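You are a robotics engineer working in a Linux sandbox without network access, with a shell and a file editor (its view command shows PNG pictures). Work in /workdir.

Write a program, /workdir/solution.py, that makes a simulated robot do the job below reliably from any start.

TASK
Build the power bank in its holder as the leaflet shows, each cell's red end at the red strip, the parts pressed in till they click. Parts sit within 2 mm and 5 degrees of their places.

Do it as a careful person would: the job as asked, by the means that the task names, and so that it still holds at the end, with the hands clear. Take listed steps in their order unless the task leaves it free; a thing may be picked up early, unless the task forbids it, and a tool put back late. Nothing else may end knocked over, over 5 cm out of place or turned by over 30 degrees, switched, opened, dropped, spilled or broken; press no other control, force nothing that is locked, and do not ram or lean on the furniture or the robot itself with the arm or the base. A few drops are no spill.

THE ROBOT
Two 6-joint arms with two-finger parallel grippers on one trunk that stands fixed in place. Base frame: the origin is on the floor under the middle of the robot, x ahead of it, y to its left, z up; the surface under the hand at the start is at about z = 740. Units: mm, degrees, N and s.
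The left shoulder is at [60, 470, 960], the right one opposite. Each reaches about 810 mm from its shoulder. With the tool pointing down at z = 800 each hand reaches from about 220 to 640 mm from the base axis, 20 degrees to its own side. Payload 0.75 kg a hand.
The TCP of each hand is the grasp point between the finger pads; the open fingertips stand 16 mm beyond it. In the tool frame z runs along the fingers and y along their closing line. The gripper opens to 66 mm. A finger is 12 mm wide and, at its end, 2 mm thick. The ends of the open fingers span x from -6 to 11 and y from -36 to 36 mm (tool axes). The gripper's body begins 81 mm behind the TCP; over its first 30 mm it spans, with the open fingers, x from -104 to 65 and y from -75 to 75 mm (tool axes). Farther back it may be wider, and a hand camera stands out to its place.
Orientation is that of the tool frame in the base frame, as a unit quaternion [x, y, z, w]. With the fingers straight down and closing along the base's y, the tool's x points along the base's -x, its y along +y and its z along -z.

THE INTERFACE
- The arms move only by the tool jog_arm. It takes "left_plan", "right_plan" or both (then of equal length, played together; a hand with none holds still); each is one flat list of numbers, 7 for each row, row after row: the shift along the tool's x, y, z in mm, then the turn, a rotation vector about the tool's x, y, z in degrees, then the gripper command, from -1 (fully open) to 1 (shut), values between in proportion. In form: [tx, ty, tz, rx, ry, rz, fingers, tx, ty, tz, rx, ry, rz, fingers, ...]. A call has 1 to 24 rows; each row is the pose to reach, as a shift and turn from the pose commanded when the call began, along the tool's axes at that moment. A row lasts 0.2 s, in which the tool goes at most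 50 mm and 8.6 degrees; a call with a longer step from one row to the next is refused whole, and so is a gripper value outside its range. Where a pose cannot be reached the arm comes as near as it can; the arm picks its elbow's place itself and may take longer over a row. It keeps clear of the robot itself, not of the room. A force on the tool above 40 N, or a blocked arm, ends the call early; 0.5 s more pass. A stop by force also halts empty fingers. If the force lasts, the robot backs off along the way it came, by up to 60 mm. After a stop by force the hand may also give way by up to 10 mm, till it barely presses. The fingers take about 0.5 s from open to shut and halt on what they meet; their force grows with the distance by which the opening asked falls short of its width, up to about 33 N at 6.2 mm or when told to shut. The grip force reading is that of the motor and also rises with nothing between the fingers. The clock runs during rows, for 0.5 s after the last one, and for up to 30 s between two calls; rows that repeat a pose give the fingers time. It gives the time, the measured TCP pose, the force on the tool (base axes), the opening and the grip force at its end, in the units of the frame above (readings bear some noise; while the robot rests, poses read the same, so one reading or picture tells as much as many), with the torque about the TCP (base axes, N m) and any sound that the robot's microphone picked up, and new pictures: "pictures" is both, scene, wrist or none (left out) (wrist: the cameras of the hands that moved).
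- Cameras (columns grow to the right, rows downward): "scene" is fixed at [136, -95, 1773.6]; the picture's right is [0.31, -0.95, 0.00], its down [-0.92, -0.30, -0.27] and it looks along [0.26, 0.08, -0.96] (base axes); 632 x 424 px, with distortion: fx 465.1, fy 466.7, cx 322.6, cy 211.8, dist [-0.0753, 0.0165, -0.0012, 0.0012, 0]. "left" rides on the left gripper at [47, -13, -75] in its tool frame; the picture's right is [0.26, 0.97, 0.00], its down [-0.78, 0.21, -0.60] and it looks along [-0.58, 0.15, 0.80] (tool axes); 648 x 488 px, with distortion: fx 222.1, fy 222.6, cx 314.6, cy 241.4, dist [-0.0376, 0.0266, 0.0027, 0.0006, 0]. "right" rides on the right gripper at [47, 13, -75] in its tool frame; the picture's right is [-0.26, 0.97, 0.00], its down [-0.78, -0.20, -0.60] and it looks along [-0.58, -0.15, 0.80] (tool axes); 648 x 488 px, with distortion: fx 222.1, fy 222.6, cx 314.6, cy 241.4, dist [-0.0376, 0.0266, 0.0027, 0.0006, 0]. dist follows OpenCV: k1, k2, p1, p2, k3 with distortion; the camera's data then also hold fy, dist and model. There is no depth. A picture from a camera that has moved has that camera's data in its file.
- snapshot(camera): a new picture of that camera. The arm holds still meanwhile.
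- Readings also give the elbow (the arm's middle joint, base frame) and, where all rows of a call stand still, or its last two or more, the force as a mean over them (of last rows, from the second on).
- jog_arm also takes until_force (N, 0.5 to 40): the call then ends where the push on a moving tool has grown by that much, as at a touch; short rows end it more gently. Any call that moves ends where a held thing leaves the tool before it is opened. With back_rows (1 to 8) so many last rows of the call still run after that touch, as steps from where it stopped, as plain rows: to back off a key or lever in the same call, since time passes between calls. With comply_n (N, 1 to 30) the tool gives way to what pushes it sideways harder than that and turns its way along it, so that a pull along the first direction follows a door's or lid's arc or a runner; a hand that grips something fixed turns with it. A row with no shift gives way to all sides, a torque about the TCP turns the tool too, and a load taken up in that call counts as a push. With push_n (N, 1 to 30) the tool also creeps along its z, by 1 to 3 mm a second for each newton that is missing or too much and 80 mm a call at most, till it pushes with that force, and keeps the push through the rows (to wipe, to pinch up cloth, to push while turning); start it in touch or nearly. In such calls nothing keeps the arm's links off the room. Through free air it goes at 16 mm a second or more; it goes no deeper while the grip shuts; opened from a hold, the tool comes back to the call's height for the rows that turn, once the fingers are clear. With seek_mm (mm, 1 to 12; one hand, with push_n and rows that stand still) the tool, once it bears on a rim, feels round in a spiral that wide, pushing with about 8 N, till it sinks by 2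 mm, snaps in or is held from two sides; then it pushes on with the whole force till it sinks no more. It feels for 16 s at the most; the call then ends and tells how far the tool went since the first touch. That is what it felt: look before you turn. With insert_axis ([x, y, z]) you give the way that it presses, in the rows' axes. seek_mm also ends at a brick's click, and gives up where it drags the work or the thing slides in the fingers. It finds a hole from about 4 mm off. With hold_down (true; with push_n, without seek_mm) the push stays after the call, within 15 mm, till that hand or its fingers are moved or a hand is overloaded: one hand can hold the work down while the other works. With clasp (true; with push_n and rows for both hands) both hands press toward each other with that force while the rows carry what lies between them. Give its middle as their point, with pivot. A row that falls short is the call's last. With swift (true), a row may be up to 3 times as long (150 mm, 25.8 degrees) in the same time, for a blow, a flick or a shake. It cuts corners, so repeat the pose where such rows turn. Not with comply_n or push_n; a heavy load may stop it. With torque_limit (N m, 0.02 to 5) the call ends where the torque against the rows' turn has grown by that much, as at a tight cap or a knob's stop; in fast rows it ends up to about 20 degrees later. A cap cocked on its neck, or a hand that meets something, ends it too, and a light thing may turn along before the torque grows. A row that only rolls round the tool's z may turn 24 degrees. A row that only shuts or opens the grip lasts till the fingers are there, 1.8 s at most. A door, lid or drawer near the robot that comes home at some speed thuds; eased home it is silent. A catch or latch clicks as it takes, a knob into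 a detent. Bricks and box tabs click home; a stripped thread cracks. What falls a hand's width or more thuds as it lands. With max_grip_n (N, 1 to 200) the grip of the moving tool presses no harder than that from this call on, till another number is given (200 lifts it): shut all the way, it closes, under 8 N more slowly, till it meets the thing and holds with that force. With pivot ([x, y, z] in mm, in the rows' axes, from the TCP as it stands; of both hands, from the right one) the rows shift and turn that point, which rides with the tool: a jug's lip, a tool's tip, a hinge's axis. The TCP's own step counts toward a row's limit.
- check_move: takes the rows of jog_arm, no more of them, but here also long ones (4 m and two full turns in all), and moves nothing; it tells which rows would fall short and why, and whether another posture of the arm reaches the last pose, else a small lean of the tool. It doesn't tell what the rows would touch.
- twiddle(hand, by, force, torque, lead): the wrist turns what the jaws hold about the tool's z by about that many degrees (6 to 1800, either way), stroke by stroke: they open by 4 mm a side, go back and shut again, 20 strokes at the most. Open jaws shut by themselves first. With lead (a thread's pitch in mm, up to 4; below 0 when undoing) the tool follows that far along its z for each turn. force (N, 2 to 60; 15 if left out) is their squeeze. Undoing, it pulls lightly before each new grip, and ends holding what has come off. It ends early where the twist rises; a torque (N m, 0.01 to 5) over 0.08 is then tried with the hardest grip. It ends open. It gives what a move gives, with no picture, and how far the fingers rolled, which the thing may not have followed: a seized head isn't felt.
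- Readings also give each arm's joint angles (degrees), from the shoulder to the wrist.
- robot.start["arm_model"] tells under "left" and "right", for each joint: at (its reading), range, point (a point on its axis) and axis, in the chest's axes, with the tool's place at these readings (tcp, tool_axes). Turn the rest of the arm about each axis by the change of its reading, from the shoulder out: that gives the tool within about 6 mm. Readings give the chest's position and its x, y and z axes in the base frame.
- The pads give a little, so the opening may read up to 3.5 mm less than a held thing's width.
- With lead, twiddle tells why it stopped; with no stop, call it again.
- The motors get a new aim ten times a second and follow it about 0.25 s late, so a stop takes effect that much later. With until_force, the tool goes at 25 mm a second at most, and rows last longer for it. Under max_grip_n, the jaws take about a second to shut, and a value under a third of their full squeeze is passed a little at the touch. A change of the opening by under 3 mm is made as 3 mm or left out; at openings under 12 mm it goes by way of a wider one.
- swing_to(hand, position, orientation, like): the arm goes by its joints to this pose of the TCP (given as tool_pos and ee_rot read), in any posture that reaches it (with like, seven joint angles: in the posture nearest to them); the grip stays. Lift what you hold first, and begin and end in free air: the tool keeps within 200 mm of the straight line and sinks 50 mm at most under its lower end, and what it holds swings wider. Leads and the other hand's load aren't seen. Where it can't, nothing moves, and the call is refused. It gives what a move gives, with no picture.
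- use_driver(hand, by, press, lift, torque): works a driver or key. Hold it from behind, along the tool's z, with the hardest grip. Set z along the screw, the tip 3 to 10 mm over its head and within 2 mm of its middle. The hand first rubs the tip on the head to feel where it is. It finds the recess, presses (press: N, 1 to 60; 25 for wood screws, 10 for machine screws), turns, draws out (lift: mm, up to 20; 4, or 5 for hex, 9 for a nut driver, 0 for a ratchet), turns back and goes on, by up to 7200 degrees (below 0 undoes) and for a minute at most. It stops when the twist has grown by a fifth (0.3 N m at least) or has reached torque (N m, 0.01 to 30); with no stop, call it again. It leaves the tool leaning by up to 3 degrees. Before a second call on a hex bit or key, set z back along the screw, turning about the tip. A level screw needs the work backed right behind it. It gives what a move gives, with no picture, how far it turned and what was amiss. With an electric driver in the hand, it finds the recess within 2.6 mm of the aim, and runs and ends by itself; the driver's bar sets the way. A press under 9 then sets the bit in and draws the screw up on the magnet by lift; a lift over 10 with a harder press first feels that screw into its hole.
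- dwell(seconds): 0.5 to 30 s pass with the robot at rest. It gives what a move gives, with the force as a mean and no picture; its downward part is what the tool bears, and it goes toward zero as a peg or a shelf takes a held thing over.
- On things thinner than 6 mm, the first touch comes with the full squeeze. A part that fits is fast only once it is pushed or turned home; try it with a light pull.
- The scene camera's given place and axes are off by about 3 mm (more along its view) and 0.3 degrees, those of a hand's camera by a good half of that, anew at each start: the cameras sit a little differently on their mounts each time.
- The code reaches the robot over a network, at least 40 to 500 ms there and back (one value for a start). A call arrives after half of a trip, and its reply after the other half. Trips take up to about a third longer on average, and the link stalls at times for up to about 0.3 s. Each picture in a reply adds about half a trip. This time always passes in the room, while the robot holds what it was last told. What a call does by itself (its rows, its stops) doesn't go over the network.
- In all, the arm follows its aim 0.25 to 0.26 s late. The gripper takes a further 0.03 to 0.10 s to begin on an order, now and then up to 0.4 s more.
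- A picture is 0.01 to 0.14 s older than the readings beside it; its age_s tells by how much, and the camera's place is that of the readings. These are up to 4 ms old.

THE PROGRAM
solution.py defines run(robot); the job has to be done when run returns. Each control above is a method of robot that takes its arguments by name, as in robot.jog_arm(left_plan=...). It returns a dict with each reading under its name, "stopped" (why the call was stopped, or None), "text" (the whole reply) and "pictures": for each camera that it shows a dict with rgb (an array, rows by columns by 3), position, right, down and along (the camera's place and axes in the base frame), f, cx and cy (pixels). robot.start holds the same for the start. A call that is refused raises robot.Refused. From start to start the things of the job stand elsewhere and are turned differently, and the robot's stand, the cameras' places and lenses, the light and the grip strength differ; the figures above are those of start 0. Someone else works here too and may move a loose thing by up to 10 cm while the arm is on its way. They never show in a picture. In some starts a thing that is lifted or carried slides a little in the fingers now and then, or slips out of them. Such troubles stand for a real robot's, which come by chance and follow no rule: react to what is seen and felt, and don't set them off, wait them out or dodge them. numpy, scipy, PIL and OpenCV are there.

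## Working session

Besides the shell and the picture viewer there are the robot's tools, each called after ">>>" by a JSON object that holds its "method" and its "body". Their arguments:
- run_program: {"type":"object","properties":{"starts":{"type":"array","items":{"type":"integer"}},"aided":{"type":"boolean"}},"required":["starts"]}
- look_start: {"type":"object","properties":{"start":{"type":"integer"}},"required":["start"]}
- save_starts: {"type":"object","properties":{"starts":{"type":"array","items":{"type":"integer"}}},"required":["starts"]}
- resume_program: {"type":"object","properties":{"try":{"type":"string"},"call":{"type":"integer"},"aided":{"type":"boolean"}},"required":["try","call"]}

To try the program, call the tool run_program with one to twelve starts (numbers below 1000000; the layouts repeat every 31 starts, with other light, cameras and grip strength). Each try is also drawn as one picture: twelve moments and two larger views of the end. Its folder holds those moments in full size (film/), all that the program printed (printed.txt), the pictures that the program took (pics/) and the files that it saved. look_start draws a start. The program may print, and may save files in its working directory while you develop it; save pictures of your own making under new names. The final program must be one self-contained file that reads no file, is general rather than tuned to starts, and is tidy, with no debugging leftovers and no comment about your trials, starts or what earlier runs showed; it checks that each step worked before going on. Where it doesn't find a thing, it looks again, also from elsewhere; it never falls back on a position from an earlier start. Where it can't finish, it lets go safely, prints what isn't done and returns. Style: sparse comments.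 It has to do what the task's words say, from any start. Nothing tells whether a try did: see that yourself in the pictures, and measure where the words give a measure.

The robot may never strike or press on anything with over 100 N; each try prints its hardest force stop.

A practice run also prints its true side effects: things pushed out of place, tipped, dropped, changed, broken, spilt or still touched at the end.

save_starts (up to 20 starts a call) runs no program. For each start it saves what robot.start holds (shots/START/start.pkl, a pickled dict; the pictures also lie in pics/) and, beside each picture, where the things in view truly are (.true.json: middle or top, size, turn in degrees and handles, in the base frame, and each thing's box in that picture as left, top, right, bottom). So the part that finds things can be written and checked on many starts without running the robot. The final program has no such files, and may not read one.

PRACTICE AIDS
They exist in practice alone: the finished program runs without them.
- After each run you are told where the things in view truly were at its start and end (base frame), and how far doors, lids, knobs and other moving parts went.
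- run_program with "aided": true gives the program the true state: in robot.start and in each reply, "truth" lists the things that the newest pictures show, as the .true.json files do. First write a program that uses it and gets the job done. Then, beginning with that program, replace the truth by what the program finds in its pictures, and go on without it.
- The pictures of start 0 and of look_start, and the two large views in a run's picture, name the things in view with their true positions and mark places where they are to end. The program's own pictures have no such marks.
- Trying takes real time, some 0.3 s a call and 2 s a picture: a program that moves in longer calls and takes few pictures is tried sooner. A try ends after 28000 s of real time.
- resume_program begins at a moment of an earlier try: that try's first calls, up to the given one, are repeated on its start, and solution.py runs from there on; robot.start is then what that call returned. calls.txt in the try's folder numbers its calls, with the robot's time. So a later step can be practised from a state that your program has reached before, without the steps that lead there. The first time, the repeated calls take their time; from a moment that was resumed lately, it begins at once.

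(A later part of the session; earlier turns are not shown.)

View /workdir/runs/083_start1010/film.png

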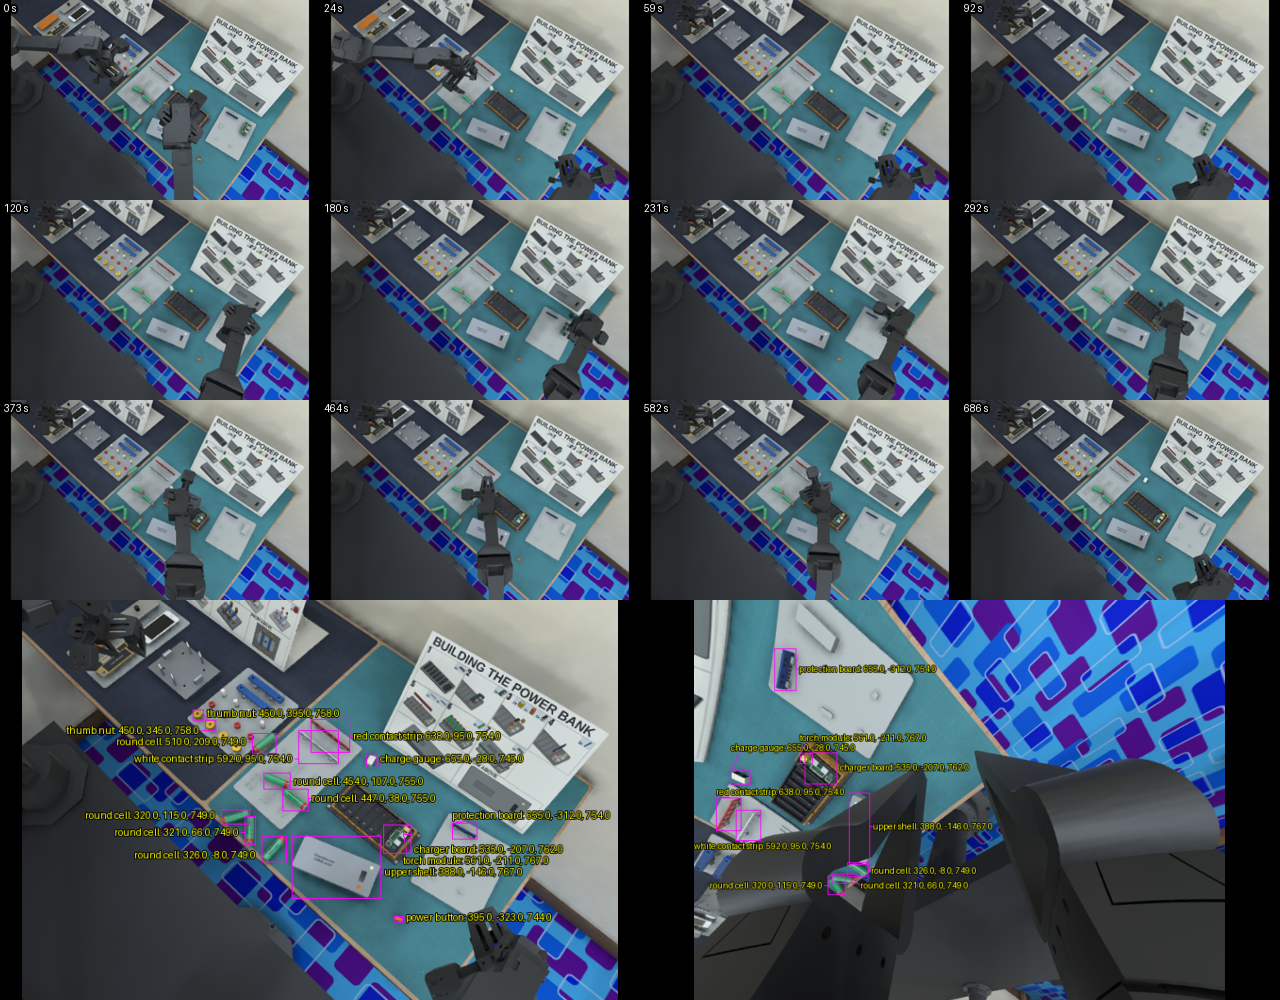

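```bash
cd /workdir; ls runs/083_start1010 runs/083_start1010/film; sed -n '118,220p' runs/083_start1010/calls.txt | cut -c1-130 | head -12; ls runs/083_start1010/pics | tail -40 | tr '\n' ' '; grep -h "gauge" runs/078_start111/trace.txt | cut -c1-170 | head -12
```

```text
runs/083_start1010:
calls.txt
film
film.png
pics
printed.txt
solution.py

runs/083_start1010/film:
00_0s.png
01_24s.png
02_59s.png
03_92s.png
04_120s.png
05_180s.png
06_231s.png
07_292s.png
08_373s.png
09_464s.png
10_582s.png
11_686s.png
118 360.2 s jog_arm
119 361.5 s jog_arm
120 363.0 s jog_arm
121 364.5 s jog_arm
122 366.8 s jog_arm
123 373.1 s jog_arm
124 378.8 s jog_arm
125 380.7 s jog_arm
126 382.8 s jog_arm
127 384.7 s jog_arm
128 386.0 s jog_arm
129 388.3 s jog_arm
203_right.json 203_right.png 204_right.json 204_right.png 206_right.json 206_right.png 208_left.json 208_left.png 211_right.json 211_right.png 212_right.json 212_right.png 219_right.json 219_right.png 220_right.json 220_right.png 222_right.json 222_right.png 223_right.json 223_right.png 239_right.json 239_right.png 241_left.json 241_left.png 245_right.json 245_right.png 246_right.json 246_right.png 247_right.json 247_right.png 248_right.json 248_right.png 249_right.json 249_right.png 251_right.json 251_right.png 252_right.json 252_right.png 253_right.json 253_right.png 35 STOCK short 1.11 [ 591 -359  748] | long  0.95 [522  94 746] | lid 1.23 [ 390 -148  766] | cell 1.13 [450  38 756] | cell 1.03 [515 207 752] | cell 1.01 [456 106 755] 
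122 EXAMINE gauge True [569.8  -3.7 745.4] z[-0.87  0.49  0.  ] h-119 true [572  -5 748] t112 y-29 740-756
122 PLAN gauge pick:r/36@-1 rest:r/36@-1 pick:r/54@0 seat:r/36@0
131 SETBACK in check_grip the gauge is not in the fingers as it should be
139 STOCK short 1.11 [ 591 -359  748] | long  0.99 [522  93 746] | lid 1.23 [ 390 -148  766] | cell 1.16 [449  36 754] | cell 1.03 [515 207 752] | cell 0.86 [456 106 754]
145 EXAMINE gauge True [572.7  -6.7 745.4] z[-0.81  0.59 -0.  ] h-126 true [570  -5 745] t90 y144 740-751
145 PLAN gauge None
152 EXAMINE gauge True [572.8  -6.9 745.4] z[-0.8   0.59  0.  ] h-126 true [570  -5 745] t90 y144 740-751
152 PLAN gauge None
176 EXAMINE gauge True [ 440.4 -417.2  745.4] z[ 0.85  0.53 -0.  ] h122 true [ 441 -415  745] t90 y-148 740-751
176 PLAN gauge pick:r/36@0 rest:r/54@0 pick:r/12@0 seat:r/12@0
186 PLAN gauge rest:r/54@0 pick:r/12@0 seat:r/12@0
```

```bash
cd /workdir && ./mk r1 "loud=0,fails=20" && cat dev/trace.py | head -70
```

```text
NAMES={'red contact strip':'red strip','white contact strip':'white strip','protection board':'guard','round cell':'cell','charger board':'charger','charge gauge':'gauge','power button':'button','torch module':'torch','upper shell':'lid'}
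def last_truth():
    for n,k,r in LOG[::-1]:
        if r.get('pictures') and 'truth' in r: return r['truth']
    return []
def tr(part):
    t=[x for x in last_truth() if NAMES.get(x['name'])==part.name]
    if not t: return ''
    x=min(t,key=lambda x:norm(part.middle-x['centre'])); return 'true %s t%d y%d %d-%d'%(np.array(x['centre']).astype(int),x['tilt'],x['yaw'],*x['foot_top_z'])
def ps(p): return '%s z%s h%.0f'%(p.middle.round(1),p.T[:3,2].round(2),heading(p.T[:3,0]))
VERB=[1]
def say(level,*a):
    if not OUT: OUT.append(open('trace.txt','w',buffering=1))
    print(calls(),*a,file=OUT[0])
    if level<=LOUD[0]: print(calls(),*a)
OUT=[]; LOUD=[0]; MARKS=[]
def crash():
    import traceback; t=traceback.format_exc(); say(9,t); print('CRASH',calls(),' / '.join(l.strip()[:150] for l in t.splitlines()[-6:] if '^^' not in l))
def finish():
    dump(); print('steps',' '.join(MARKS),'| clicks',BENCH[0].link.clicks,'calls',calls(),'cpu %.0f'%time.process_time())
def traced(name,after,before=None):
    obj,_,attr=name.rpartition('.'); f=getattr(globals()[obj],attr) if obj else globals()[attr]
    def g(*a,**k):
        c=before(*a,**k) if before else None
        try: r=f(*a,**k)
        except Setback as e:
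            if not hasattr(e,'told'): e.told=1; say(0,'SETBACK in',name,str(e)[:110])
            raise
        after(r,c,*a,**k); return r
    setattr(globals()[obj],attr,g) if obj else globals().__setitem__(attr,g)
def tilt_of(T): return angle_between(T[:3,2],-Z)
traced('Planner.plan',lambda r,c,s:say(1,'PLAN',s.part.name,r and ' '.join('%s:%s/%.0f@%.0f%s'%(x.what,x.arm.side[0],tilt_of(x.T@x.grip),apply(x.grip,TIP)[0],'L%d'%x.lean if x.lean else '') for x in r)))
traced('find_hold',lambda r,c,b,a,*_:say(2,' hold d',(apply(a.hold@inv(c),TIP)-TIP).round(1),turn_of(a.hold@inv(c)).round(1),'sh %.2f op %.1f'%(share(a.held),a.opening),tr(a.held)),lambda b,a,*_:a.hold)
def _tb(r,c,b,a,m,*_):
    s=''
    if a.held:
        T=a.tool@a.hold; P=min((b.shell.T@p for n,p in STEPS if n==a.held.name),key=lambda P:norm(P[:3,3]-T[:3,3])); P=a.held.kind.likes(P,T)
        s='rel %s %s sh %.2f %s'%((T[:3,3]-P[:3,3]).round(1),turn_of(T@inv(P)).round(1),share(a.held),tr(a.held))
    say(2,' bearing',r,(a.tip-c).round(1),'sh %.2f'%(sum(x.support for x in m)/(1+sum(x.seen for x in m))),s)
traced('take_bearing',_tb,lambda b,a,*_:a.tip)
traced('load',lambda r,c,a,f,*_:f and say(1+(len(f)==1),' load',a.link.clicked,len(LOG)-c[1]-1,(a.tip-c[0]).round(1),LOG[-2][2][a.side+'_wrist_force'],a.reply['stopped'] or ''),lambda a,*_:(a.tip,len(LOG)))
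traced('offset_in_touch',lambda r,c,b,a,*_:say(1,' touch',r[0].round(1),'ends',r[1].round(1),r[2].round(1),tr(a.held)))
traced('Bench.examine',lambda r,c,b,p:say(1,'EXAMINE',p.name,r,ps(p),tr(p)))
traced('pick',lambda r,c,b,p,*a:say(2,' picked'))
traced('check_grip',lambda *a:0)
for _n in ('seat','rest','hand_over','recover','locate','close','lay_lid','touch','prepare'): traced(_n,lambda *a:0)
traced('put_in',lambda r,c,b,n,p:(MARKS.append('%s%d'%(n[:2],calls())),say(1,'DONE',n)))
traced('fetch',lambda r,*a:say(0,'FETCH',r))
traced('shove',lambda r,c,b,p:say(0,'SHOVE',r,(p.middle-c).round()),lambda b,p:p.middle)
traced('set_down',lambda *a:say(0,'SET DOWN'))
traced('Bench.take_stock',lambda r,c,b,v:say(1,'STOCK',' | '.join('%s %.2f %s'%(p.name[:5],p.score,p.middle.round().astype(int)) for p in b.parts if not p.seated)))
traced('inspect_lid',lambda r,c,b,lid:say(1,' overhang',*overhang(lid,b.shell.T@STEPS[-1][1]).round(1),'%.2f'%share(lid),tr(lid)))
traced('wipe',lambda r,c,b,l,s,e:say(1,' wiped',s,e))
traced('in_place',lambda r,c,b,p:say(1 if r else 0,' in place',p.name,r,'%.2f'%share(p),tr(p)))
traced('press_home',lambda r,c,b,p,*a,**k:say(1 if r else 0,' pressed home',p.name,r))
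traced('look_over',lambda r,c,b:c>0 and say(0,'LOOKED OVER',c,missing_clicks(b)),lambda b:missing_clicks(b))
traced('let_go',lambda r,c,a,*_:calls()-c>1 and say(0,'WEDGED',calls()-c,a.opening),lambda *a:calls())
_rec=recover
def recover(b):
    FAILS.append(calls())
    if len(FAILS)==CFG.get('fails',12)+1: raise GiveUp('too many setbacks')
    return _rec(b)
FAILS=[]
traced('Bench.look',lambda r,c,b,t,*a,**k:say(2,' look',unit(t-r.T[:3,3]).round(2),'%.0f'%norm(t-r.T[:3,3])))
_refine=refine
def refine(part,views,*a,**k):
    import sys
    T=part.T; m=part.middle; _refine(part,views,*a,**k)
```

>>> {"method": "run_program", "body": {"starts": [1010,173,204,158], "aided": true}}

```text
start 1010: the program ran to its end; ended at 2028 s after 818 calls; force stops 0; side effects: none; picture: runs/084_start1010/film.png
truly, at the start (base frame, mm): red contact strip middle [638.0, 94.0, 754.0], turned -90.0 degrees; white contact strip middle [592.0, 95.0, 754.0], turned -90.0 degrees; protection board middle [655.0, -312.0, 754.0], turned -81.0 degrees; round cell middle [320.0, 115.0, 749.0], turned 60.0 degrees; round cell middle [321.0, 66.0, 749.0], turned 133.0 degrees; round cell middle [326.0, -8.0, 749.0], turned -88.0 degrees; round cell middle [510.0, 209.0, 749.0], turned -94.0 degrees; round cell middle [454.0, 107.0, 755.0], turned 17.0 degrees; round cell middle [447.0, 38.0, 755.0], turned -178.0 degrees; charger board middle [641.0, -398.0, 759.0], turned -85.0 degrees; charge gauge middle [572.0, -5.0, 748.0], turned -29.0 degrees; power button middle [395.0, -323.0, 744.0], turned 109.0 degrees; torch module middle [627.0, -89.0, 745.0], turned -177.0 degrees; upper shell middle [388.0, -146.0, 767.0], turned -71.0 degrees; lower shell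 middle [535.0, -135.0, 762.0], turned -90.0 degrees; thumb nut middle [450.0, 245.0, 758.0], turned -90.0 degrees
truly, at the end (base frame, mm): upper shell middle [535.0, -135.0, 773.0], turned -90.0 degrees; thumb nut middle [450.0, 394.0, 758.0], turned -90.0 degrees; thumb nut middle [450.0, 344.0, 758.0], turned -90.0 degrees; rubber cushion middle [498.0, 394.0, 755.0], turned -90.0 degrees; stop peg middle [542.0, 394.0, 760.0], turned -89.0 degrees; rubber cushion middle [498.0, 344.0, 755.0], turned -90.0 degrees; clamp base middle [525.0, 545.0, 770.0], turned -90.0 degrees; thumb nut middle [450.0, 294.0, 758.0], turned -90.0 degrees; stop peg middle [542.0, 344.0, 760.0], turned -90.0 degrees; rubber cushion middle [498.0, 294.0, 755.0], turned -89.0 degrees; stop peg middle [542.0, 294.0, 760.0], turned -90.0 degrees; parts board middle [540.0, 319.0, 748.0], turned -90.0 degrees; thumb nut middle [451.0, 244.0, 758.0], turned -90.0 degrees; parts board middle [589.0, -358.0, 747.0], turned -81.0 degrees; cross bar middle [585.0, 319.0, 759.0], turned 0.0 degrees; rubber cushion middle [499.0, 244.0, 755.0], turned -90.0 degrees
123 SETBACK in pick the gauge is not where it was
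142 SETBACK in check_grip the gauge is not in the fingers as it should be
178 SET DOWN
178 FETCH True
314 SETBACK in seat the button does not go in
The power bank is built.
steps ch66 to112 ga242 bu363 gu398 re448 wh498 ce548 ce585 ce636 ce687 ce724 ce773 li814 | clicks 11 calls 818 cpu 124

start 173: the program ran to its end; ended at 1945 s after 867 calls; force stops 0; side effects: none; picture: runs/084_start173/film.png
truly, at the start (base frame, mm): red contact strip middle [638.0, 94.0, 754.0], turned -90.0 degrees; white contact strip middle [592.0, 95.0, 754.0], turned -90.0 degrees; protection board middle [655.0, -312.0, 754.0], turned -81.0 degrees; round cell middle [320.0, 115.0, 749.0], turned 60.0 degrees; round cell middle [321.0, 66.0, 749.0], turned 133.0 degrees; round cell middle [326.0, -8.0, 749.0], turned -88.0 degrees; round cell middle [510.0, 209.0, 749.0], turned -94.0 degrees; round cell middle [454.0, 107.0, 755.0], turned 17.0 degrees; round cell middle [447.0, 38.0, 755.0], turned -178.0 degrees; charger board middle [641.0, -398.0, 759.0], turned -85.0 degrees; charge gauge middle [572.0, -5.0, 748.0], turned -29.0 degrees; power button middle [395.0, -323.0, 744.0], turned 109.0 degrees; torch module middle [627.0, -89.0, 745.0], turned -177.0 degrees; upper shell middle [388.0, -146.0, 767.0], turned -71.0 degrees; lower shell middle [535.0, -135.0, 762.0], turned -90.0 degrees; thumb nut middle [450.0, 245.0, 758.0], turned -90.0 degrees
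truly, at the end (base frame, mm): upper shell middle [535.0, -135.0, 773.0], turned -90.0 degrees; thumb nut middle [450.0, 395.0, 758.0], turned -90.0 degrees; thumb nut middle [450.0, 345.0, 758.0], turned -90.0 degrees; rubber cushion middle [498.0, 395.0, 755.0], turned -90.0 degrees; stop peg middle [542.0, 395.0, 760.0], turned -90.0 degrees; rubber cushion middle [498.0, 345.0, 755.0], turned -90.0 degrees; clamp base middle [525.0, 545.0, 770.0], turned -90.0 degrees; thumb nut middle [450.0, 295.0, 758.0], turned -90.0 degrees; stop peg middle [542.0, 345.0, 760.0], turned -90.0 degrees; rubber cushion middle [498.0, 295.0, 755.0], turned -90.0 degrees; stop peg middle [542.0, 295.0, 760.0], turned -90.0 degrees; thumb nut middle [450.0, 245.0, 758.0], turned -90.0 degrees; parts board middle [540.0, 320.0, 748.0], turned -90.0 degrees; parts board middle [590.0, -358.0, 747.0], turned -81.0 degrees; cross bar middle [585.0, 320.0, 759.0], turned 0.0 degrees; rubber cushion middle [498.0, 245.0, 755.0], turned -90.0 degrees
132 SETBACK in check_grip the gauge is not in the fingers as it should be
274 SETBACK in seat the button does not go in
503 SETBACK in seat the white strip has shifted in the fingers
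The power bank is built.
steps ch72 to118 ga210 bu318 gu355 re475 wh563 ce611 ce641 ce698 ce742 ce777 ce830 li863 | clicks 11 calls 867 cpu 124

start 204: the program ran to its end; ended at 2036 s after 838 calls; force stops 0; side effects: pb cell on the floor; picture: runs/084_start204/film.png
truly, at the start (base frame, mm): red contact strip middle [638.0, 94.0, 754.0], turned -90.0 degrees; white contact strip middle [592.0, 95.0, 754.0], turned -90.0 degrees; protection board middle [655.0, -312.0, 754.0], turned -81.0 degrees; round cell middle [320.0, 115.0, 749.0], turned 60.0 degrees; round cell middle [321.0, 66.0, 749.0], turned 133.0 degrees; round cell middle [326.0, -8.0, 749.0], turned -88.0 degrees; round cell middle [510.0, 209.0, 749.0], turned -94.0 degrees; round cell middle [454.0, 107.0, 755.0], turned 17.0 degrees; round cell middle [447.0, 38.0, 755.0], turned -178.0 degrees; charger board middle [641.0, -398.0, 759.0], turned -85.0 degrees; charge gauge middle [572.0, -5.0, 748.0], turned -29.0 degrees; power button middle [395.0, -323.0, 744.0], turned 109.0 degrees; torch module middle [627.0, -89.0, 745.0], turned -177.0 degrees; upper shell middle [388.0, -146.0, 767.0], turned -71.0 degrees; thumb nut middle [450.0, 245.0, 758.0], turned -90.0 degrees; lower shell middle [535.0, -135.0, 762.0], turned -90.0 degrees
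truly, at the end (base frame, mm): red contact strip middle [569.0, -114.0, 767.0], turned -90.0 degrees; white contact strip middle [501.0, -115.0, 767.0], turned -90.0 degrees; protection board middle [534.0, -184.0, 767.0], turned 0.0 degrees; round cell middle [390.0, 384.0, 9.0], turned -85.0 degrees; round cell middle [535.0, -104.0, 767.0], turned -90.0 degrees; round cell middle [535.0, -148.0, 767.0], turned -90.0 degrees; round cell middle [535.0, -81.0, 767.0], turned 89.0 degrees; round cell middle [535.0, -126.0, 768.0], turned -91.0 degrees; round cell middle [535.0, -170.0, 768.0], turned -90.0 degrees; charger board middle [535.0, -207.0, 762.0], turned -89.0 degrees; charge gauge middle [535.0, -199.0, 768.0], turned -90.0 degrees; power button middle [510.0, -200.0, 768.0], turned 3.0 degrees; torch module middle [561.0, -210.0, 767.0], turned 90.0 degrees; upper shell middle [387.0, -146.0, 767.0], turned -71.0 degrees; thumb nut middle [450.0, 395.0, 758.0], turned -90.0 degrees; thumb nut middle [450.0, 345.0, 758.0], turned -90.0 degrees
80 SETBACK in pick the torch is not where it was
140 SETBACK in check_grip the gauge is not in the fingers as it should be
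185 SETBACK in pick the gauge is not where it was
328 SETBACK in seat the button does not go in
736 SETBACK in seat stopped in row 10 (right hand): the held thing left the tool; the commanded pose is now the measured one
Stopped, since no cell was found.
Not put in: cell, lid.
steps ch72 to125 ga257 bu373 gu408 re497 wh551 ce595 ce627 ce681 ce721 ce788 | clicks 9 calls 838 cpu 158

start 158: the program ran to its end; ended at 1790 s after 703 calls; force stops 0; side effects: none; picture: runs/084_start158/film.png
truly, at the start (base frame, mm): red contact strip middle [628.0, 200.0, 754.0], turned -90.0 degrees; white contact strip middle [582.0, 200.0, 754.0], turned -90.0 degrees; protection board middle [628.0, -230.0, 754.0], turned -85.0 degrees; round cell middle [408.0, 280.0, 755.0], turned 79.0 degrees; round cell middle [321.0, 249.0, 749.0], turned 86.0 degrees; round cell middle [320.0, 136.0, 749.0], turned 176.0 degrees; round cell middle [503.0, 254.0, 755.0], turned -90.0 degrees; round cell middle [444.0, 185.0, 755.0], turned -65.0 degrees; round cell middle [502.0, 89.0, 749.0], turned -67.0 degrees; charger board middle [609.0, -315.0, 759.0], turned -88.0 degrees; charge gauge middle [644.0, -74.0, 745.0], turned -68.0 degrees; power button middle [645.0, -171.0, 744.0], turned 98.0 degrees; torch module middle [421.0, -223.0, 745.0], turned -37.0 degrees; upper shell middle [375.0, -78.0, 767.0], turned -98.0 degrees; parts board middle [510.0, 200.0, 746.0], turned -90.0 degrees; lower shell middle [535.0, -35.0, 762.0], turned -90.0 degrees
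truly, at the end (base frame, mm): upper shell middle [535.0, -35.0, 773.0], turned -90.0 degrees; thumb nut middle [450.0, 445.0, 758.0], turned -90.0 degrees; thumb nut middle [450.0, 395.0, 758.0], turned -90.0 degrees; thumb nut middle [450.0, 345.0, 758.0], turned -90.0 degrees; parts board middle [540.0, 420.0, 748.0], turned -90.0 degrees; stop peg middle [542.0, 345.0, 760.0], turned -90.0 degrees; cross bar middle [585.0, 420.0, 759.0], turned 0.0 degrees; cross bar middle [629.0, 420.0, 759.0], turned 0.0 degrees; parts board middle [559.0, -272.0, 747.0], turned -84.0 degrees; parts board middle [509.0, 200.0, 746.0], turned -90.0 degrees
148 SET DOWN
148 FETCH True
216 SETBACK in check_grip the button is not in the fingers as it should be
The power bank is built.
steps ch75 to121 ga207 bu266 gu304 re360 wh399 ce444 ce504 ce555 ce587 ce617 ce649 li699 | clicks 11 calls 703 cpu 111
```

```bash
cd /workdir && for s in 1010:112:180 173:118:150 204:125:190; do IFS=: read r a b <<< $s; awk -v a=$a -v b=$b '$1>=a && $1<=b' runs/084_start$r/trace.txt | cut -c1-150 | grep -v "STOCK\|picked\|bearing\|look \[\|hold d"; echo; done; awk '$1>=721 && $1<=752' runs/084_start204/trace.txt | cut -c1-220 | grep -v "picked\|look \["
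```

```text
112 DONE torch
121 EXAMINE gauge True [574.2  -6.3 745.4] z[ 0.87 -0.49 -0.  ] h61 true [572  -5 748] t112 y-29 740-756
121 PLAN gauge pick:r/36@1 rest:r/36@1 pick:r/36@0 rest:r/54@0 pick:r/0@0 seat:r/0@0
122  refit [-1.1  1.3  1.3] [-0. -0. -0.] sc 0.42 sh 0.43 [573.2  -5.1 746.7] z[ 0.87 -0.49 -0.  ] h-119 true [572  -5 748] t112 y-29 740-756
123  refit [-1.  -0.2  1.9] [ 0. -0.  0.] sc 0.38 sh 0.41 [572.2  -5.3 748.6] z[ 0.87 -0.49 -0.  ] h-119 true [572  -5 748] t112 y-29 740-756
123 SETBACK in pick the gauge is not where it was
130 EXAMINE gauge True [570.2  -3.6 745.4] z[-0.88  0.48  0.  ] h-119 true [572  -5 748] t112 y-29 740-756
130 PLAN gauge pick:r/36@-1 rest:r/36@-1 pick:r/42@0 rest:r/48@0 pick:r/0@0 seat:r/0@0
132  refit [-4.4 -3.7  9.4] [-0. -0. -1.] sc 0.46 sh 0.43 [565.7  -7.3 754.8] z[-0.87  0.49 -0.  ] h61 true [572  -5 748] t112 y-29 740-756
133  refit [ 2.5 -0.4 -2.8] [-0. -0.  1.] sc 0.41 sh 0.35 [568.2  -7.7 752. ] z[-0.88  0.48 -0.  ] h61 true [572  -5 748] t112 y-29 740-756
142 SETBACK in check_grip the gauge is not in the fingers as it should be
158 EXAMINE gauge True [605.6 -13.9 748.1] z[ 0.  0. -1.] h67 true [605 -12 748] t180 y-23 740-756
158 PLAN gauge None
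166 EXAMINE gauge True [606.6 -14.4 748.1] z[-0. -0. -1.] h67 true [605 -12 748] t180 y-23 740-756
166 PLAN gauge None
168  refit [ 0.1  1.9 -1.1] [ 0. -0. -1.] sc 0.86 sh 0.93 [606.8 -12.5 746.9] z[ 0.  0. -1.] h67 true [605 -12 748] t180 y-23 740-756
169  refit [-0.2  0.1  0.1] [ 0.  0. -0.] sc 0.81 sh 0.94 [606.6 -12.4 747. ] z[-0.  0. -1.] h66 true [605 -12 748] t180 y-23 740-756
178 SET DOWN
178 FETCH True

118 DONE torch
120 EXAMINE gauge True [569.4  -3.8 745.4] z[-0.87  0.49  0.  ] h-119 true [572  -5 748] t112 y-29 740-756
120 PLAN gauge pick:r/36@-1 rest:r/36@-1 pick:r/42@0 rest:r/48@0 pick:r/0@0 seat:r/0@0
122  refit [-4.3 -3.2  9.3] [-0. -0. -0.] sc 0.56 sh 0.43 [565.1  -7.  754.7] z[-0.87  0.49 -0.  ] h60 true [572  -5 748] t112 y-29 740-756
123  refit [ 4.1 -0.  -3.3] [-0. -0.  1.] sc 0.53 sh 0.39 [569.2  -7.  751.4] z[-0.88  0.48 -0.  ] h61 true [572  -5 748] t112 y-29 740-756
132 SETBACK in check_grip the gauge is not in the fingers as it should be
150 EXAMINE gauge True [577.9  -7.  745.4] z[ 0.88 -0.47 -0.  ] h62 true [578  -5 745] t90 y152 740-751
150 PLAN gauge pick:r/36@1 rest:r/36@1 pick:r/36@0 rest:r/54@0 pick:r/0@0 seat:r/0@0

125 DONE torch
134 EXAMINE gauge True [574.5  -5.8 745.4] z[ 0.87 -0.49 -0.  ] h61 true [572  -5 748] t112 y-29 740-756
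134 PLAN gauge pick:r/36@1 rest:r/36@1 pick:r/36@0 rest:r/54@0 pick:r/0@0 seat:r/0@0
135  refit [-0.9  0.8  1.1] [-0.  0.  0.] sc 0.44 sh 0.40 [573.5  -4.9 746.5] z[ 0.87 -0.49 -0.  ] h-119 true [572  -5 748] t112 y-29 740-756
136  refit [-1.5 -0.   1.1] [ 0.  0. -0.] sc 0.41 sh 0.39 [572.   -5.  747.6] z[ 0.87 -0.49 -0.  ] h-120 true [572  -5 748] t112 y-29 740-756
140 SETBACK in check_grip the gauge is not in the fingers as it should be
151 EXAMINE gauge True [572.6  -7.3 745.4] z[-0.85  0.53 -0.  ] h-122 true [571  -6 745] t90 y150 740-751
151 PLAN gauge pick:r/24@-0L-10 rest:r/24@-0 pick:r/42@0 rest:r/48@0 pick:r/0@0 seat:r/0@0
154  refit [-0.7  0.2 -1.6] [0. 0. 2.] sc 0.86 sh 0.73 [572.   -7.1 743.8] z[-0.86  0.5   0.  ] h60 true [571  -6 745] t90 y150 740-751
155  refit [ 0.1 -0.4  0.4] [-0. -0.  0.] sc 0.90 sh 0.83 [572.1  -7.5 744.2] z[-0.86  0.5  -0.  ] h60 true [571  -6 745] t90 y150 740-751
164 PLAN gauge rest:r/23@-1 pick:r/42@0 rest:r/48@0 pick:r/0@0 seat:r/0@0
170 PLAN gauge pick:r/36@0 rest:r/54@0 pick:r/0@0 seat:r/0@0
171  refit [0.5 0.2 0.2] [-0.  1. -0.] sc 0.87 sh 0.75 [ 408.8 -176.3  777.8] z[ 0.98 -0.19 -0.  ] h-101 true [ 407 -175  779] t90 y-46 773-784
172  refit [-0.5 -0.3 -0.3] [-0.  0. -0.] sc 0.91 sh 0.79 [ 408.3 -176.6  777.5] z[ 0.98 -0.19 -0.  ] h-101 true [ 407 -175  779] t90 y-46 773-784
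178 PLAN gauge rest:r/54@-0 pick:r/0@0 seat:r/0@0
183 PLAN gauge pick:r/1@0 seat:r/0@0
185  refit [-0.7  0.6 -0.8] [-0.  1. -0.] sc 0.36 sh 0.35 [ 385.1 -131.6  779.5] z[-0. -0.  1.] h-141 true [ 384 -132  781] t180 y128 773-790
185 SETBACK in pick the gauge is not where it was

721  pressed home cell True
721 DONE cell
722 EXAMINE cell True [325.8 119.9 749.6] z[ 0.02 -0.01  1.  ] h151 true [324 122 749] t78 y60 738-760
722 PLAN cell pick:r/32@0 seat:r/20@0
725  refit [-0.1  1.8 -3.8] [0. 0. 0.] sc 1.09 sh 0.69 [325.7 121.8 745.8] z[-0.15 -0.31  0.94] h151 true [324 122 749] t78 y60 738-760
726  refit [ 0.4 -0.3  0.8] [-0. -0. -0.] sc 1.21 sh 0.75 [326.2 121.5 746.7] z[-0.16 -0.31  0.94] h151 true [324 122 749] t78 y60 738-760
735  hold d [ 0.2 -0.  -1.1] [ 0.  -0.6 -0.1] sh 0.61 op 17.0 true [324 121 778] t78 y59 767-789
735 PLAN cell seat:r/21@-0
736 SETBACK in seat stopped in row 10 (right hand): the held thing left the tool; the commanded pose is now the measured one
743 STOCK short 1.10 [ 591 -359  748] | long  0.91 [523  94 746] | lid 1.01 [ 390 -148  765] | cell 1.01 [514 207 753] | cell 0.51 [494 193 766]
745 EXAMINE cell True [514.2 206.7 754.5] z[-0.1   0.01  0.99] h174 true [510 209 749] t148 y-94 737-762
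745 PLAN cell pick:l/31@12 rest:l/24@12 pick:r/24@0 seat:r/20@0
746  refit [-4.1  1.3 -2.1] [-0.  0.  2.] sc 0.76 sh 0.14 [510.1 208.  752.4] z[-0.1  -0.17  0.98] h176 true [510 209 749] t148 y-94 737-762
747  refit [ 3.6 -0.4 -1.3] [ 0.  0. -2.] sc 1.04 sh 0.44 [513.7 207.6 751. ] z[-0.11 -0.17  0.98] h174 true [510 209 749] t148 y-94 737-762
751  hold d [-2.2 -0.   0.9] [ 0.3 -7.1 -0.5] sh 0.44 op 16.6 true [508 211 783] t147 y-95 770-795
751 PLAN cell rest:l/31@11 pick:r/24@0 seat:r/20@0
752  bearing True [ 0.1 -0.3  0.8] sh 0.98 rel [-168.     8.7   30.7] [  0.    2.2 158.6] sh 0.97 true [367 -94 799] t157 y-111 786-812
```

```bash
cd /workdir && ls && wc -l src/*.py && ls runs | tail -20 && cat mk e
```

```text
dev
e
mk
pics
runs
shots
solution.py
src
start0
v
   185 src/a_geom.py
   102 src/b_models.py
   325 src/c_vision.py
   229 src/d_arm.py
   259 src/e_parts.py
   365 src/f_bench.py
   152 src/g_plan.py
   433 src/h_hands.py
    96 src/hh_awkward.py
   139 src/i_lid.py
   165 src/j_job.py
  2450 total
081_start166
081_start167
081_start176
081_start182
082_start168
082_start170
082_start171
082_start175
082_start179
082_start185
083_start1009
083_start1010
083_start1011
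083_start1012
083_start1013
083_start1014
084_start1010
084_start158
084_start173
084_start204
#!/bin/bash
# mk runner "cfg dict"
cd /workdir; echo "CFG=dict($2)" > /tmp/cfg.py; python dev/build.py dev/rec.py dev/trace.py /tmp/cfg.py dev/$1.py; python -c "import solution"
#!/bin/bash
(cat /workdir/dev/ed.py; cat) | python -
```

```bash
cd /workdir && cat src/e_parts.py
```

```text
# ---------------------------------------------------------------- the parts: their places and the ways to hold them

def grasps(close, width, tips, tilts, rise=5, cost=0.0, along=-Z):
    """Tool poses in a part's frame that pinch along an axis, tilted about it, with their widths and costs."""
    found = []
    for tip, tilt, flip in itertools.product(np.reshape(tips, (-1, 3)), tilts, SIDES):
        z = turn(close * tilt) @ along
        R = np.c_[np.cross(close * flip, z), close * flip, z]
        found.append((pose(tip - along * rise * abs(np.sin(np.radians(tilt))) - R @ TIP, R), width, cost + abs(tip[0]) / 60))
    return found


def small_grasps(close, width, height):
    tilts = [0, 12, 24, 36, 42, 48, 54, 66, 78, 90, 102, 114, 126, 138, 156, 180]
    return [g for sign in SIDES for tilt in tilts[sign < 0:]
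            for g in grasps(close, width, Z * height + turn(close * sign * tilt) @ Z * 1.2 * (tilt > 20), [sign * tilt], 0)]


def end_grasps(length, tilts, cost=1):
    """Grips from end to end, good only for fetching a part that lies."""
    return [g for tilt in tilts for g in grasps(Z, length, Z * length / 2 - turn(Z * tilt) @ X, [tilt], 0, cost, X)]


TILTS = np.arange(-48, 49, 8)
UPRIGHT, ON_FACE, ON_SIDE, UPSIDE_DOWN = (pose(rotation=turn(v)) for v in (0 * X, 90 * X, 90 * Y, 180 * X))
LEANING = [pose(rotation=turn(Y * angle)) for angle in (-30, -15, 15, 30)]
STRIP_GRIPS = -56, -44, -30, -15, 0, 15, 30, 44, 56
HALF_TURN = [UPRIGHT, flat(0, 0, 0, 180)]


class Kind:
    """A sort of thing: how it looks and may lie, the turns that leave it the same, and the ways to hold it."""

    def __init__(self, name, colour, lies=(UPRIGHT,), symmetries=(UPRIGHT,), grips=(), rests=(), drop=1, entry=1.7, count=1, turn=180):
        self.name, self.shape, self.entry, self.count, self.turn = name, SHAPES[name], entry, count, turn
        self.step = np.clip(np.sort(self.shape.high - self.shape.low)[1] / 4, 3, 14)
        self.marks, self.sketch = Marks(self.shape, colour, 140, 1.5 + self.step / 3), Marks(self.shape, colour, 30, 1.5 + self.step)
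        self.lies, self.symmetries, self.rests, self.drop = np.array(lies), np.array(symmetries), rests, drop
        self.grips, self.widths, self.costs = (np.array([g[k] for g in grips]) for k in range(3))
        self.axis, self.thin = {'cell': X, 'button': Z}.get(name), bool(self.shape.high[1] < 2)
        self.nose, self.small, self.room = 8 * (name == 'cell'), bool(self.shape.radius < 20), 6.5 if name == 'charger' else 9

    def likes(self, T, other):
        """The pose that looks the same as T and is turned least from another."""
        options = T @ self.symmetries
        if self.axis is not None:
            options = [S @ pose(rotation=turn(self.axis * twist_about(inv(S) @ other, self.axis))) for S in options]
        return min(options, key=lambda S: gap(S, other)[1])


def twist_about(T, axis):
    q = Rotation.from_matrix(T[:3, :3]).as_quat()
    return wrap(2 * np.degrees(np.arctan2(q[:3] @ axis, q[3])))


def plate(name, colour, thickness, places):
    """A plate is held by its faces, and by its edges only to pick it up where it lies flat."""
    grips = grasps(Y, thickness, [(x, 0, 10.5) for x in places], TILTS)
    grips += grasps(Z, 17, [(x, 0.9 - thickness / 2, 8.5) for x in places if abs(x) < 35], TILTS, 5, 0, -Y)
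    return Kind(name, colour, (UPRIGHT, ON_FACE, inv(ON_FACE)), HALF_TURN, grips, drop=3, entry=9, turn=90)


KINDS = {kind.name: kind for kind in (
    Kind('holder', AMBER, turn=30), Kind('short tray', PALE, turn=60), Kind('long tray', PALE, turn=45), Kind('lid', STEEL),
    Kind('cell', MINT, symmetries=[pose(rotation=turn(X * a)) for a in (0, -10, 10, -20, 20, -30, 30)],
         grips=grasps(Y, 18, [(x, 0, -3) for x in (-24, -12, 0, 12, 24)], TILTS, 4), rests=[UPRIGHT], drop=10, entry=16, count=6),
    Kind('charger', GREEN, rests=[UPRIGHT],
         grips=grasps(X, 12.35, (10.9, -7.5, 4.8), TILTS) + grasps(Y, 29.6, [(x, 0, 1) for x in (-10, 10)], TILTS, 5, 8)),
    plate('red strip', RED, 2, STRIP_GRIPS), plate('white strip', WHITE, 2, STRIP_GRIPS),
    plate('guard', BLUE, 3, (-23, -12, 0, 12, 23)),
    Kind('torch', YELLOW, (UPRIGHT, ON_SIDE, ON_FACE, UPSIDE_DOWN), HALF_TURN,
         small_grasps(X, 10, 7) + small_grasps(Y, 12, 7) + end_grasps(14, range(0, 180, 12), 8), (UPRIGHT, ON_SIDE, ON_FACE)),
    Kind('button', ORANGE, (UPRIGHT, ON_FACE),
         [flat(0, 0, 0, yaw) @ end for yaw in range(0, 360, 15) for end in (UPRIGHT, shifted(UPSIDE_DOWN, 17 * Z))],
         small_grasps(X, 9, 8.5) + end_grasps(17, [0]), (UPRIGHT, ON_FACE, UPSIDE_DOWN)),
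    Kind('gauge', WHITE, (UPRIGHT, ON_FACE, ON_SIDE, UPSIDE_DOWN), HALF_TURN,
         small_grasps(X, 26, 8) + small_grasps(Y, 11, 8) + end_grasps(16, range(6, 180, 12)), (UPRIGHT, ON_FACE)))}
LEVELS = {SHAPES['long tray']: [6], SHAPES['short tray']: [6, 15], SHAPES['lid']: [13], SHAPES['shell']: [FLOOR, 26]}
RACKS = {'charger': ('short tray', flat(45, -47.5, 15, -4)), 'guard': ('short tray', flat(73.5, 35.7, 6, 90)),
         'red strip': ('long tray', flat(118, 0, 6, 90)), 'white strip': ('long tray', flat(72, 0, 6, 90))}
TRAYS = SHAPES['long tray'], SHAPES['short tray']
BOARD = flat(0, POCKET, FLOOR + 0.5, 0)
STEPS = [('charger', BOARD),
         *((name, BOARD @ flat(*SOCKETS[name][:2], 2.5, 0)) for name in ('torch', 'gauge', 'button')),
         ('guard', flat(0, SLOT, FLOOR, 0)),
         ('red strip', flat(34.1, 20.7, FLOOR, 90)),
         ('white strip', flat(-34.1, 20.7, FLOOR, 90)),
         *(('cell', flat(0, y, FLOOR + 9, 0)) for y in BAYS[::-1]),
         ('lid', flat(0, 0, 25.9, 0))]


class Part(Body):
    def __init__(self, name, T):
        super().__init__(SHAPES[name], T)
        self.name, self.kind, self.symmetries = name, KINDS[name], KINDS[name].symmetries
        self.seated, self.score, self.failures = False, 0, 0

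    @property
    def foot(self):
        return apply(self.T, self.shape.points)[:, 2].min()

    @property
    def prone(self):
        return self.kind.thin and abs(self.T[2, 1]) > 0.99


def resting(shape, T, level):
    """The pose raised or lowered till the shape stands on a level."""
    return shifted(T, Z * (level - apply(T, shape.points)[:, 2].min()))


def levelled(part):
    """The pose of a part set square on the face that it nearly lies on."""
    axis = max(part.T[:3, :3].T if part.kind.axis is None else [part.T[:3, :3] @ part.kind.axis], key=lambda v: abs(v[2]))
    square = Z * np.sign(axis[2]) if abs(axis[2]) > 0.55 else axis * (1, 1, 0)
    return turned(part.T, unit(np.cross(axis, square)) * angle_between(axis, square), part.middle)


# ---------------------------------------------------------------- finding things in pictures

def borne(points, supports, level):
    """Which of the points have something right under them at a level, and room above."""
    def distances(z):
        p = np.c_[points, np.full(len(points), z)]
        return np.min([np.full(len(p), z - TABLE)] + [b.shape.distances(apply(inv(b.T), p)) for b in supports], 0)
    return (distances(level) < 3) & (distances(level + 3) > -2)


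def levels_of(supports):
    return {TABLE} | {round(b.T[2, 3] + h) for b in supports for h in LEVELS.get(b.shape, [])}


def lowered(part, view, level):
    """The part's pose moved along the line of sight till it stands on a level."""
    ray = part.middle - view.T[:3, 3]
    return shifted(part.T, ray / ray[2] * (level - part.foot))


def candidates(kind, lies, views, supports, region, limit):
    """Rough poses at which a thing's colours agree with the views, the best first."""
    shape, marks, step, poses = kind.shape, kind.marks, kind.step, []
    yaws = np.linspace(-180, 180, int(np.clip(6 * shape.radius / step, 12, 60)), endpoint=False)
    turns = np.array([flat(0, 0, 0, yaw) for yaw in yaws if abs(yaw) <= kind.turn])
    pixels = [np.argwhere(v.likeness(marks.colours[0])[::2, ::2] > 0.5)[:, ::-1] * 2 for v in views]
    levels = levels_of([] if shape in TRAYS else supports)
    for lie, level, stand in itertools.product(lies, levels, (0, 20) if kind.name == 'lid' else (0,)):
        T = resting(shape, lie, level + stand)
        middle = apply(T, shape.middle)
        seeds = np.vstack([np.zeros((0, 3))] + [v.on_level(p, middle[2]) for v, p in zip(views, pixels) if len(p)])
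        seeds = np.rint(seeds[region(seeds), :2] / step).astype(int)
        votes = np.zeros((512, 512), np.float32)
        np.add.at(votes, tuple(seeds.T + 200), 1)
        votes = cv2.blur(votes, (9, 9) if kind.name == 'holder' else (3, 3))
        seeds = np.argwhere(votes > 0.15)
        seeds = (seeds[np.argsort(-votes[tuple(seeds.T)])] - 200) * step
        seeds = seeds[borne(seeds, supports, level)][:1500]
        found = np.tile(turns @ shifted(T, -middle * (1, 1, 0)), (len(seeds), 1, 1, 1))
        found[..., :2, 3] += seeds[:, None]
        poses.append(found.reshape(-1, 4, 4))
    poses, rng = np.concatenate(poses), np.random.default_rng(0)
    for body, u in itertools.product(supports, (-0.7, 0, 0.7)):
        spine = apply(inv(body.T), apply(poses, shape.middle + X * u * shape.high[0]))
        near = np.flatnonzero(((spine > body.shape.low - 5) & (spine < body.shape.high + 5)).all(1))
        poses = np.delete(poses, near[body.shape.distances(spine[near]) < min(shape.high - shape.middle) - 5], 0)
    for pattern in (kind.sketch, marks):
        poses = poses[np.argsort(-pattern.agreement(poses, views)[0])[:1500]]
    poses = distinct(kind, poses, 3 * limit + 6)
    for size in (0.7, 0.5, 0.35, 0.2) if len(poses) else ():
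        steps = rng.normal(size=(50, 4)) * size * (step, step, 2.5, yaws[1] - yaws[0]) * (np.arange(50) > 0)[:, None]
        slides = rng.normal(size=50) * size * shape.high[0] / 7 * (np.arange(50) % 2)
        tried = np.array([[shifted(turned(T, Z * s[3], apply(T, shape.middle)), s[:3] + T[:3, 0] * (1, 1, 0) * slide)
                           for s, slide in zip(steps, slides)] for T in poses])
        score = marks.agreement(tried.reshape(-1, 4, 4), views)[0].reshape(len(poses), -1)
        poses = tried[np.arange(len(poses)), score.argmax(1)][np.argsort(-score.max(1))]
    return distinct(kind, poses, limit)


def distinct(kind, poses, limit):
    """The first of the poses that differ from one another."""
    kept = []
    while len(poses) and len(kept) < limit:
        kept.append(poses[0])
        near = norm(apply(poses, kind.shape.middle) - apply(poses[0], kind.shape.middle)) < max(6, kind.shape.radius / 3)
        same = (poses[0] @ kind.symmetries)[:, None, :3, :3]
        alike = (poses[:, :3, :3] * same).sum((2, 3)).max(0) > 1 + 2 * np.cos(np.radians(30))
        poses = poses[~(near & alike)]
    return np.array(kept)


def refine(part, views, others, size=3.0, reaches=(10, 5, 3), gripping=False):
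    """Fits a lying thing in several views, as the last of them sees it, and gives it a score."""
    lean = size / 2 if gripping else 2 * size if part.shape.radius < 70 else min(size / 4, 0.8)
    if part.kind.small or part.prone:  # its lean cannot be told well enough from pictures
        part.T, lean = levelled(part), 0
    shifts, axes = (size, size, min(size, 4)), np.diag([lean, lean, min(3 * size, 60 * size / part.shape.radius)])
    if level := part.kind.thin and abs(part.T[2, 0]) < 0.01:  # from the side, a slope is easily taken for a turn
        axes = np.array([lean * part.T[:3, 0], axes[2]])
    if gripping and part.kind.thin and abs(part.T[2, 1]) < 0.9:  # edge-on, little but its heading and its place across can be told
        shifts, axes = part.T[:3, :3].T * [[size / 8], [size], [size / 8]], part.T[None, :3, 2] * size / 2
    if part.kind.axis is not None:
        along = part.T[:3, :3] @ part.kind.axis
        axes = (axes - np.outer(axes @ along, along)).round(6)
    for body in others:
        body.fitted = False
    part.fitted = True
    seeing = [v for v in views if part.kind.marks.agreement(part.T[None], [v])[1][0] > 0.15]
    starts = [v.T for v in seeing]
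    freedoms = [freedom([v], v.T[:3, 3], 0.002 * norm(v.T[:3, 3] - part.middle), 0.1) for v in seeing]
    Fit([(v, [part] + others) for v in seeing], [freedom([part], part.middle, shifts, axes)] + freedoms, reaches, 250)
    weights = (0.3, 0.8) if part.name == 'white strip' else (1, 0.5)  # in shade it has the colour of its tray
    part.score = np.dot(weights, (part.kind.marks.agreement(part.T[None], views)[0][0], share(part)))
    part.score -= 0.1 * (part.kind.thin and not level)
    if seeing:
        part.T = starts[-1] @ inv(seeing[-1].T) @ part.T
    for view, T in zip(seeing, starts):
        view.T = T
    if part.shape in TRAYS:
        part.T = flat(*part.T[:2, 3], TABLE, heading(part.T[:3, 0]))
    if part.kind.thin and part.T[2, 2] > 0.95:  # a slight lean is hard to see, and the fingers take it out
        part.T = turned(part.T, -part.T[:3, 0] * np.degrees(np.arcsin(part.T[2, 1])), apply(part.T, 13 * Z))


def fit_ends(name, T, view, others, depth):
    """A plate slid lengthwise and along the line of sight till its ends fit, which are too short to count in a general fit."""
    part = Part(name, T)
    part.fitted = True
    slides = [12 * T[:3, 0], depth * unit(part.middle - view.T[:3, 3])]
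    Fit([(view, [part] + others)], [freedom([part], part.middle, slides, 0)], (36, 10))
    refine(part, [view], others, 1.5, (5, 3))
    return part


def top_shown(part, view):
    """From -1 to 1, how surely a view shows a block's lens or display where the block's pose has it."""
    top = part.shape.solids[-1]
    points = apply(part.T, top.points.max(0) * [(x, y, 1) for x in (-0.55, 0.55) for y in (-0.3, -0.1, 0.1, 0.3)])
    pixels, facing = view.project(points), unit(view.T[:3, 3] - points.mean(0)) @ part.T[:3, 2]
    x, y = pixels[view.inside(pixels)].round().astype(int).T
    free = view.depths[y // 4, x // 4] > apply(inv(view.T), points)[:, 2].min() - 5
    shown = (2 * view.likeness(top.colour)[y, x] - 1) @ free / len(points) * np.clip(4 * facing - 1, 0, 1)
    return min(shown, max(5 * share(part) - 2, 0))


def search(name, views, others, region, wanted=1, lies=None, hints=()):
    """The likeliest places of a kind of thing, fitted and scored, the best first."""
    kind = KINDS[name]
    for view in views if region or hints else ():
        view.cover(others)
    rough = candidates(kind, kind.lies if lies is None else lies, views, others, region, wanted + 2) if region else []
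    found = [Part(name, T) for T in [*hints, *rough] + [T @ pose(rotation=turn(Y)) for T in rough if kind.thin and T[2, 2] > 0.5]]
    for k, part in enumerate(found):
        if kind.shape in TRAYS:
            refine(part, views, others, 15, (36, 12))
        refine(part, views, others)
        part.score += 0.2 * (k < len(hints))
    found = [p for p in found if p.score > 0.5 + 0.2 * kind.small and share(p) > (0.55 if name == 'white strip' else 0.25)]
    return sorted(found, key=lambda p: -p.score)
```

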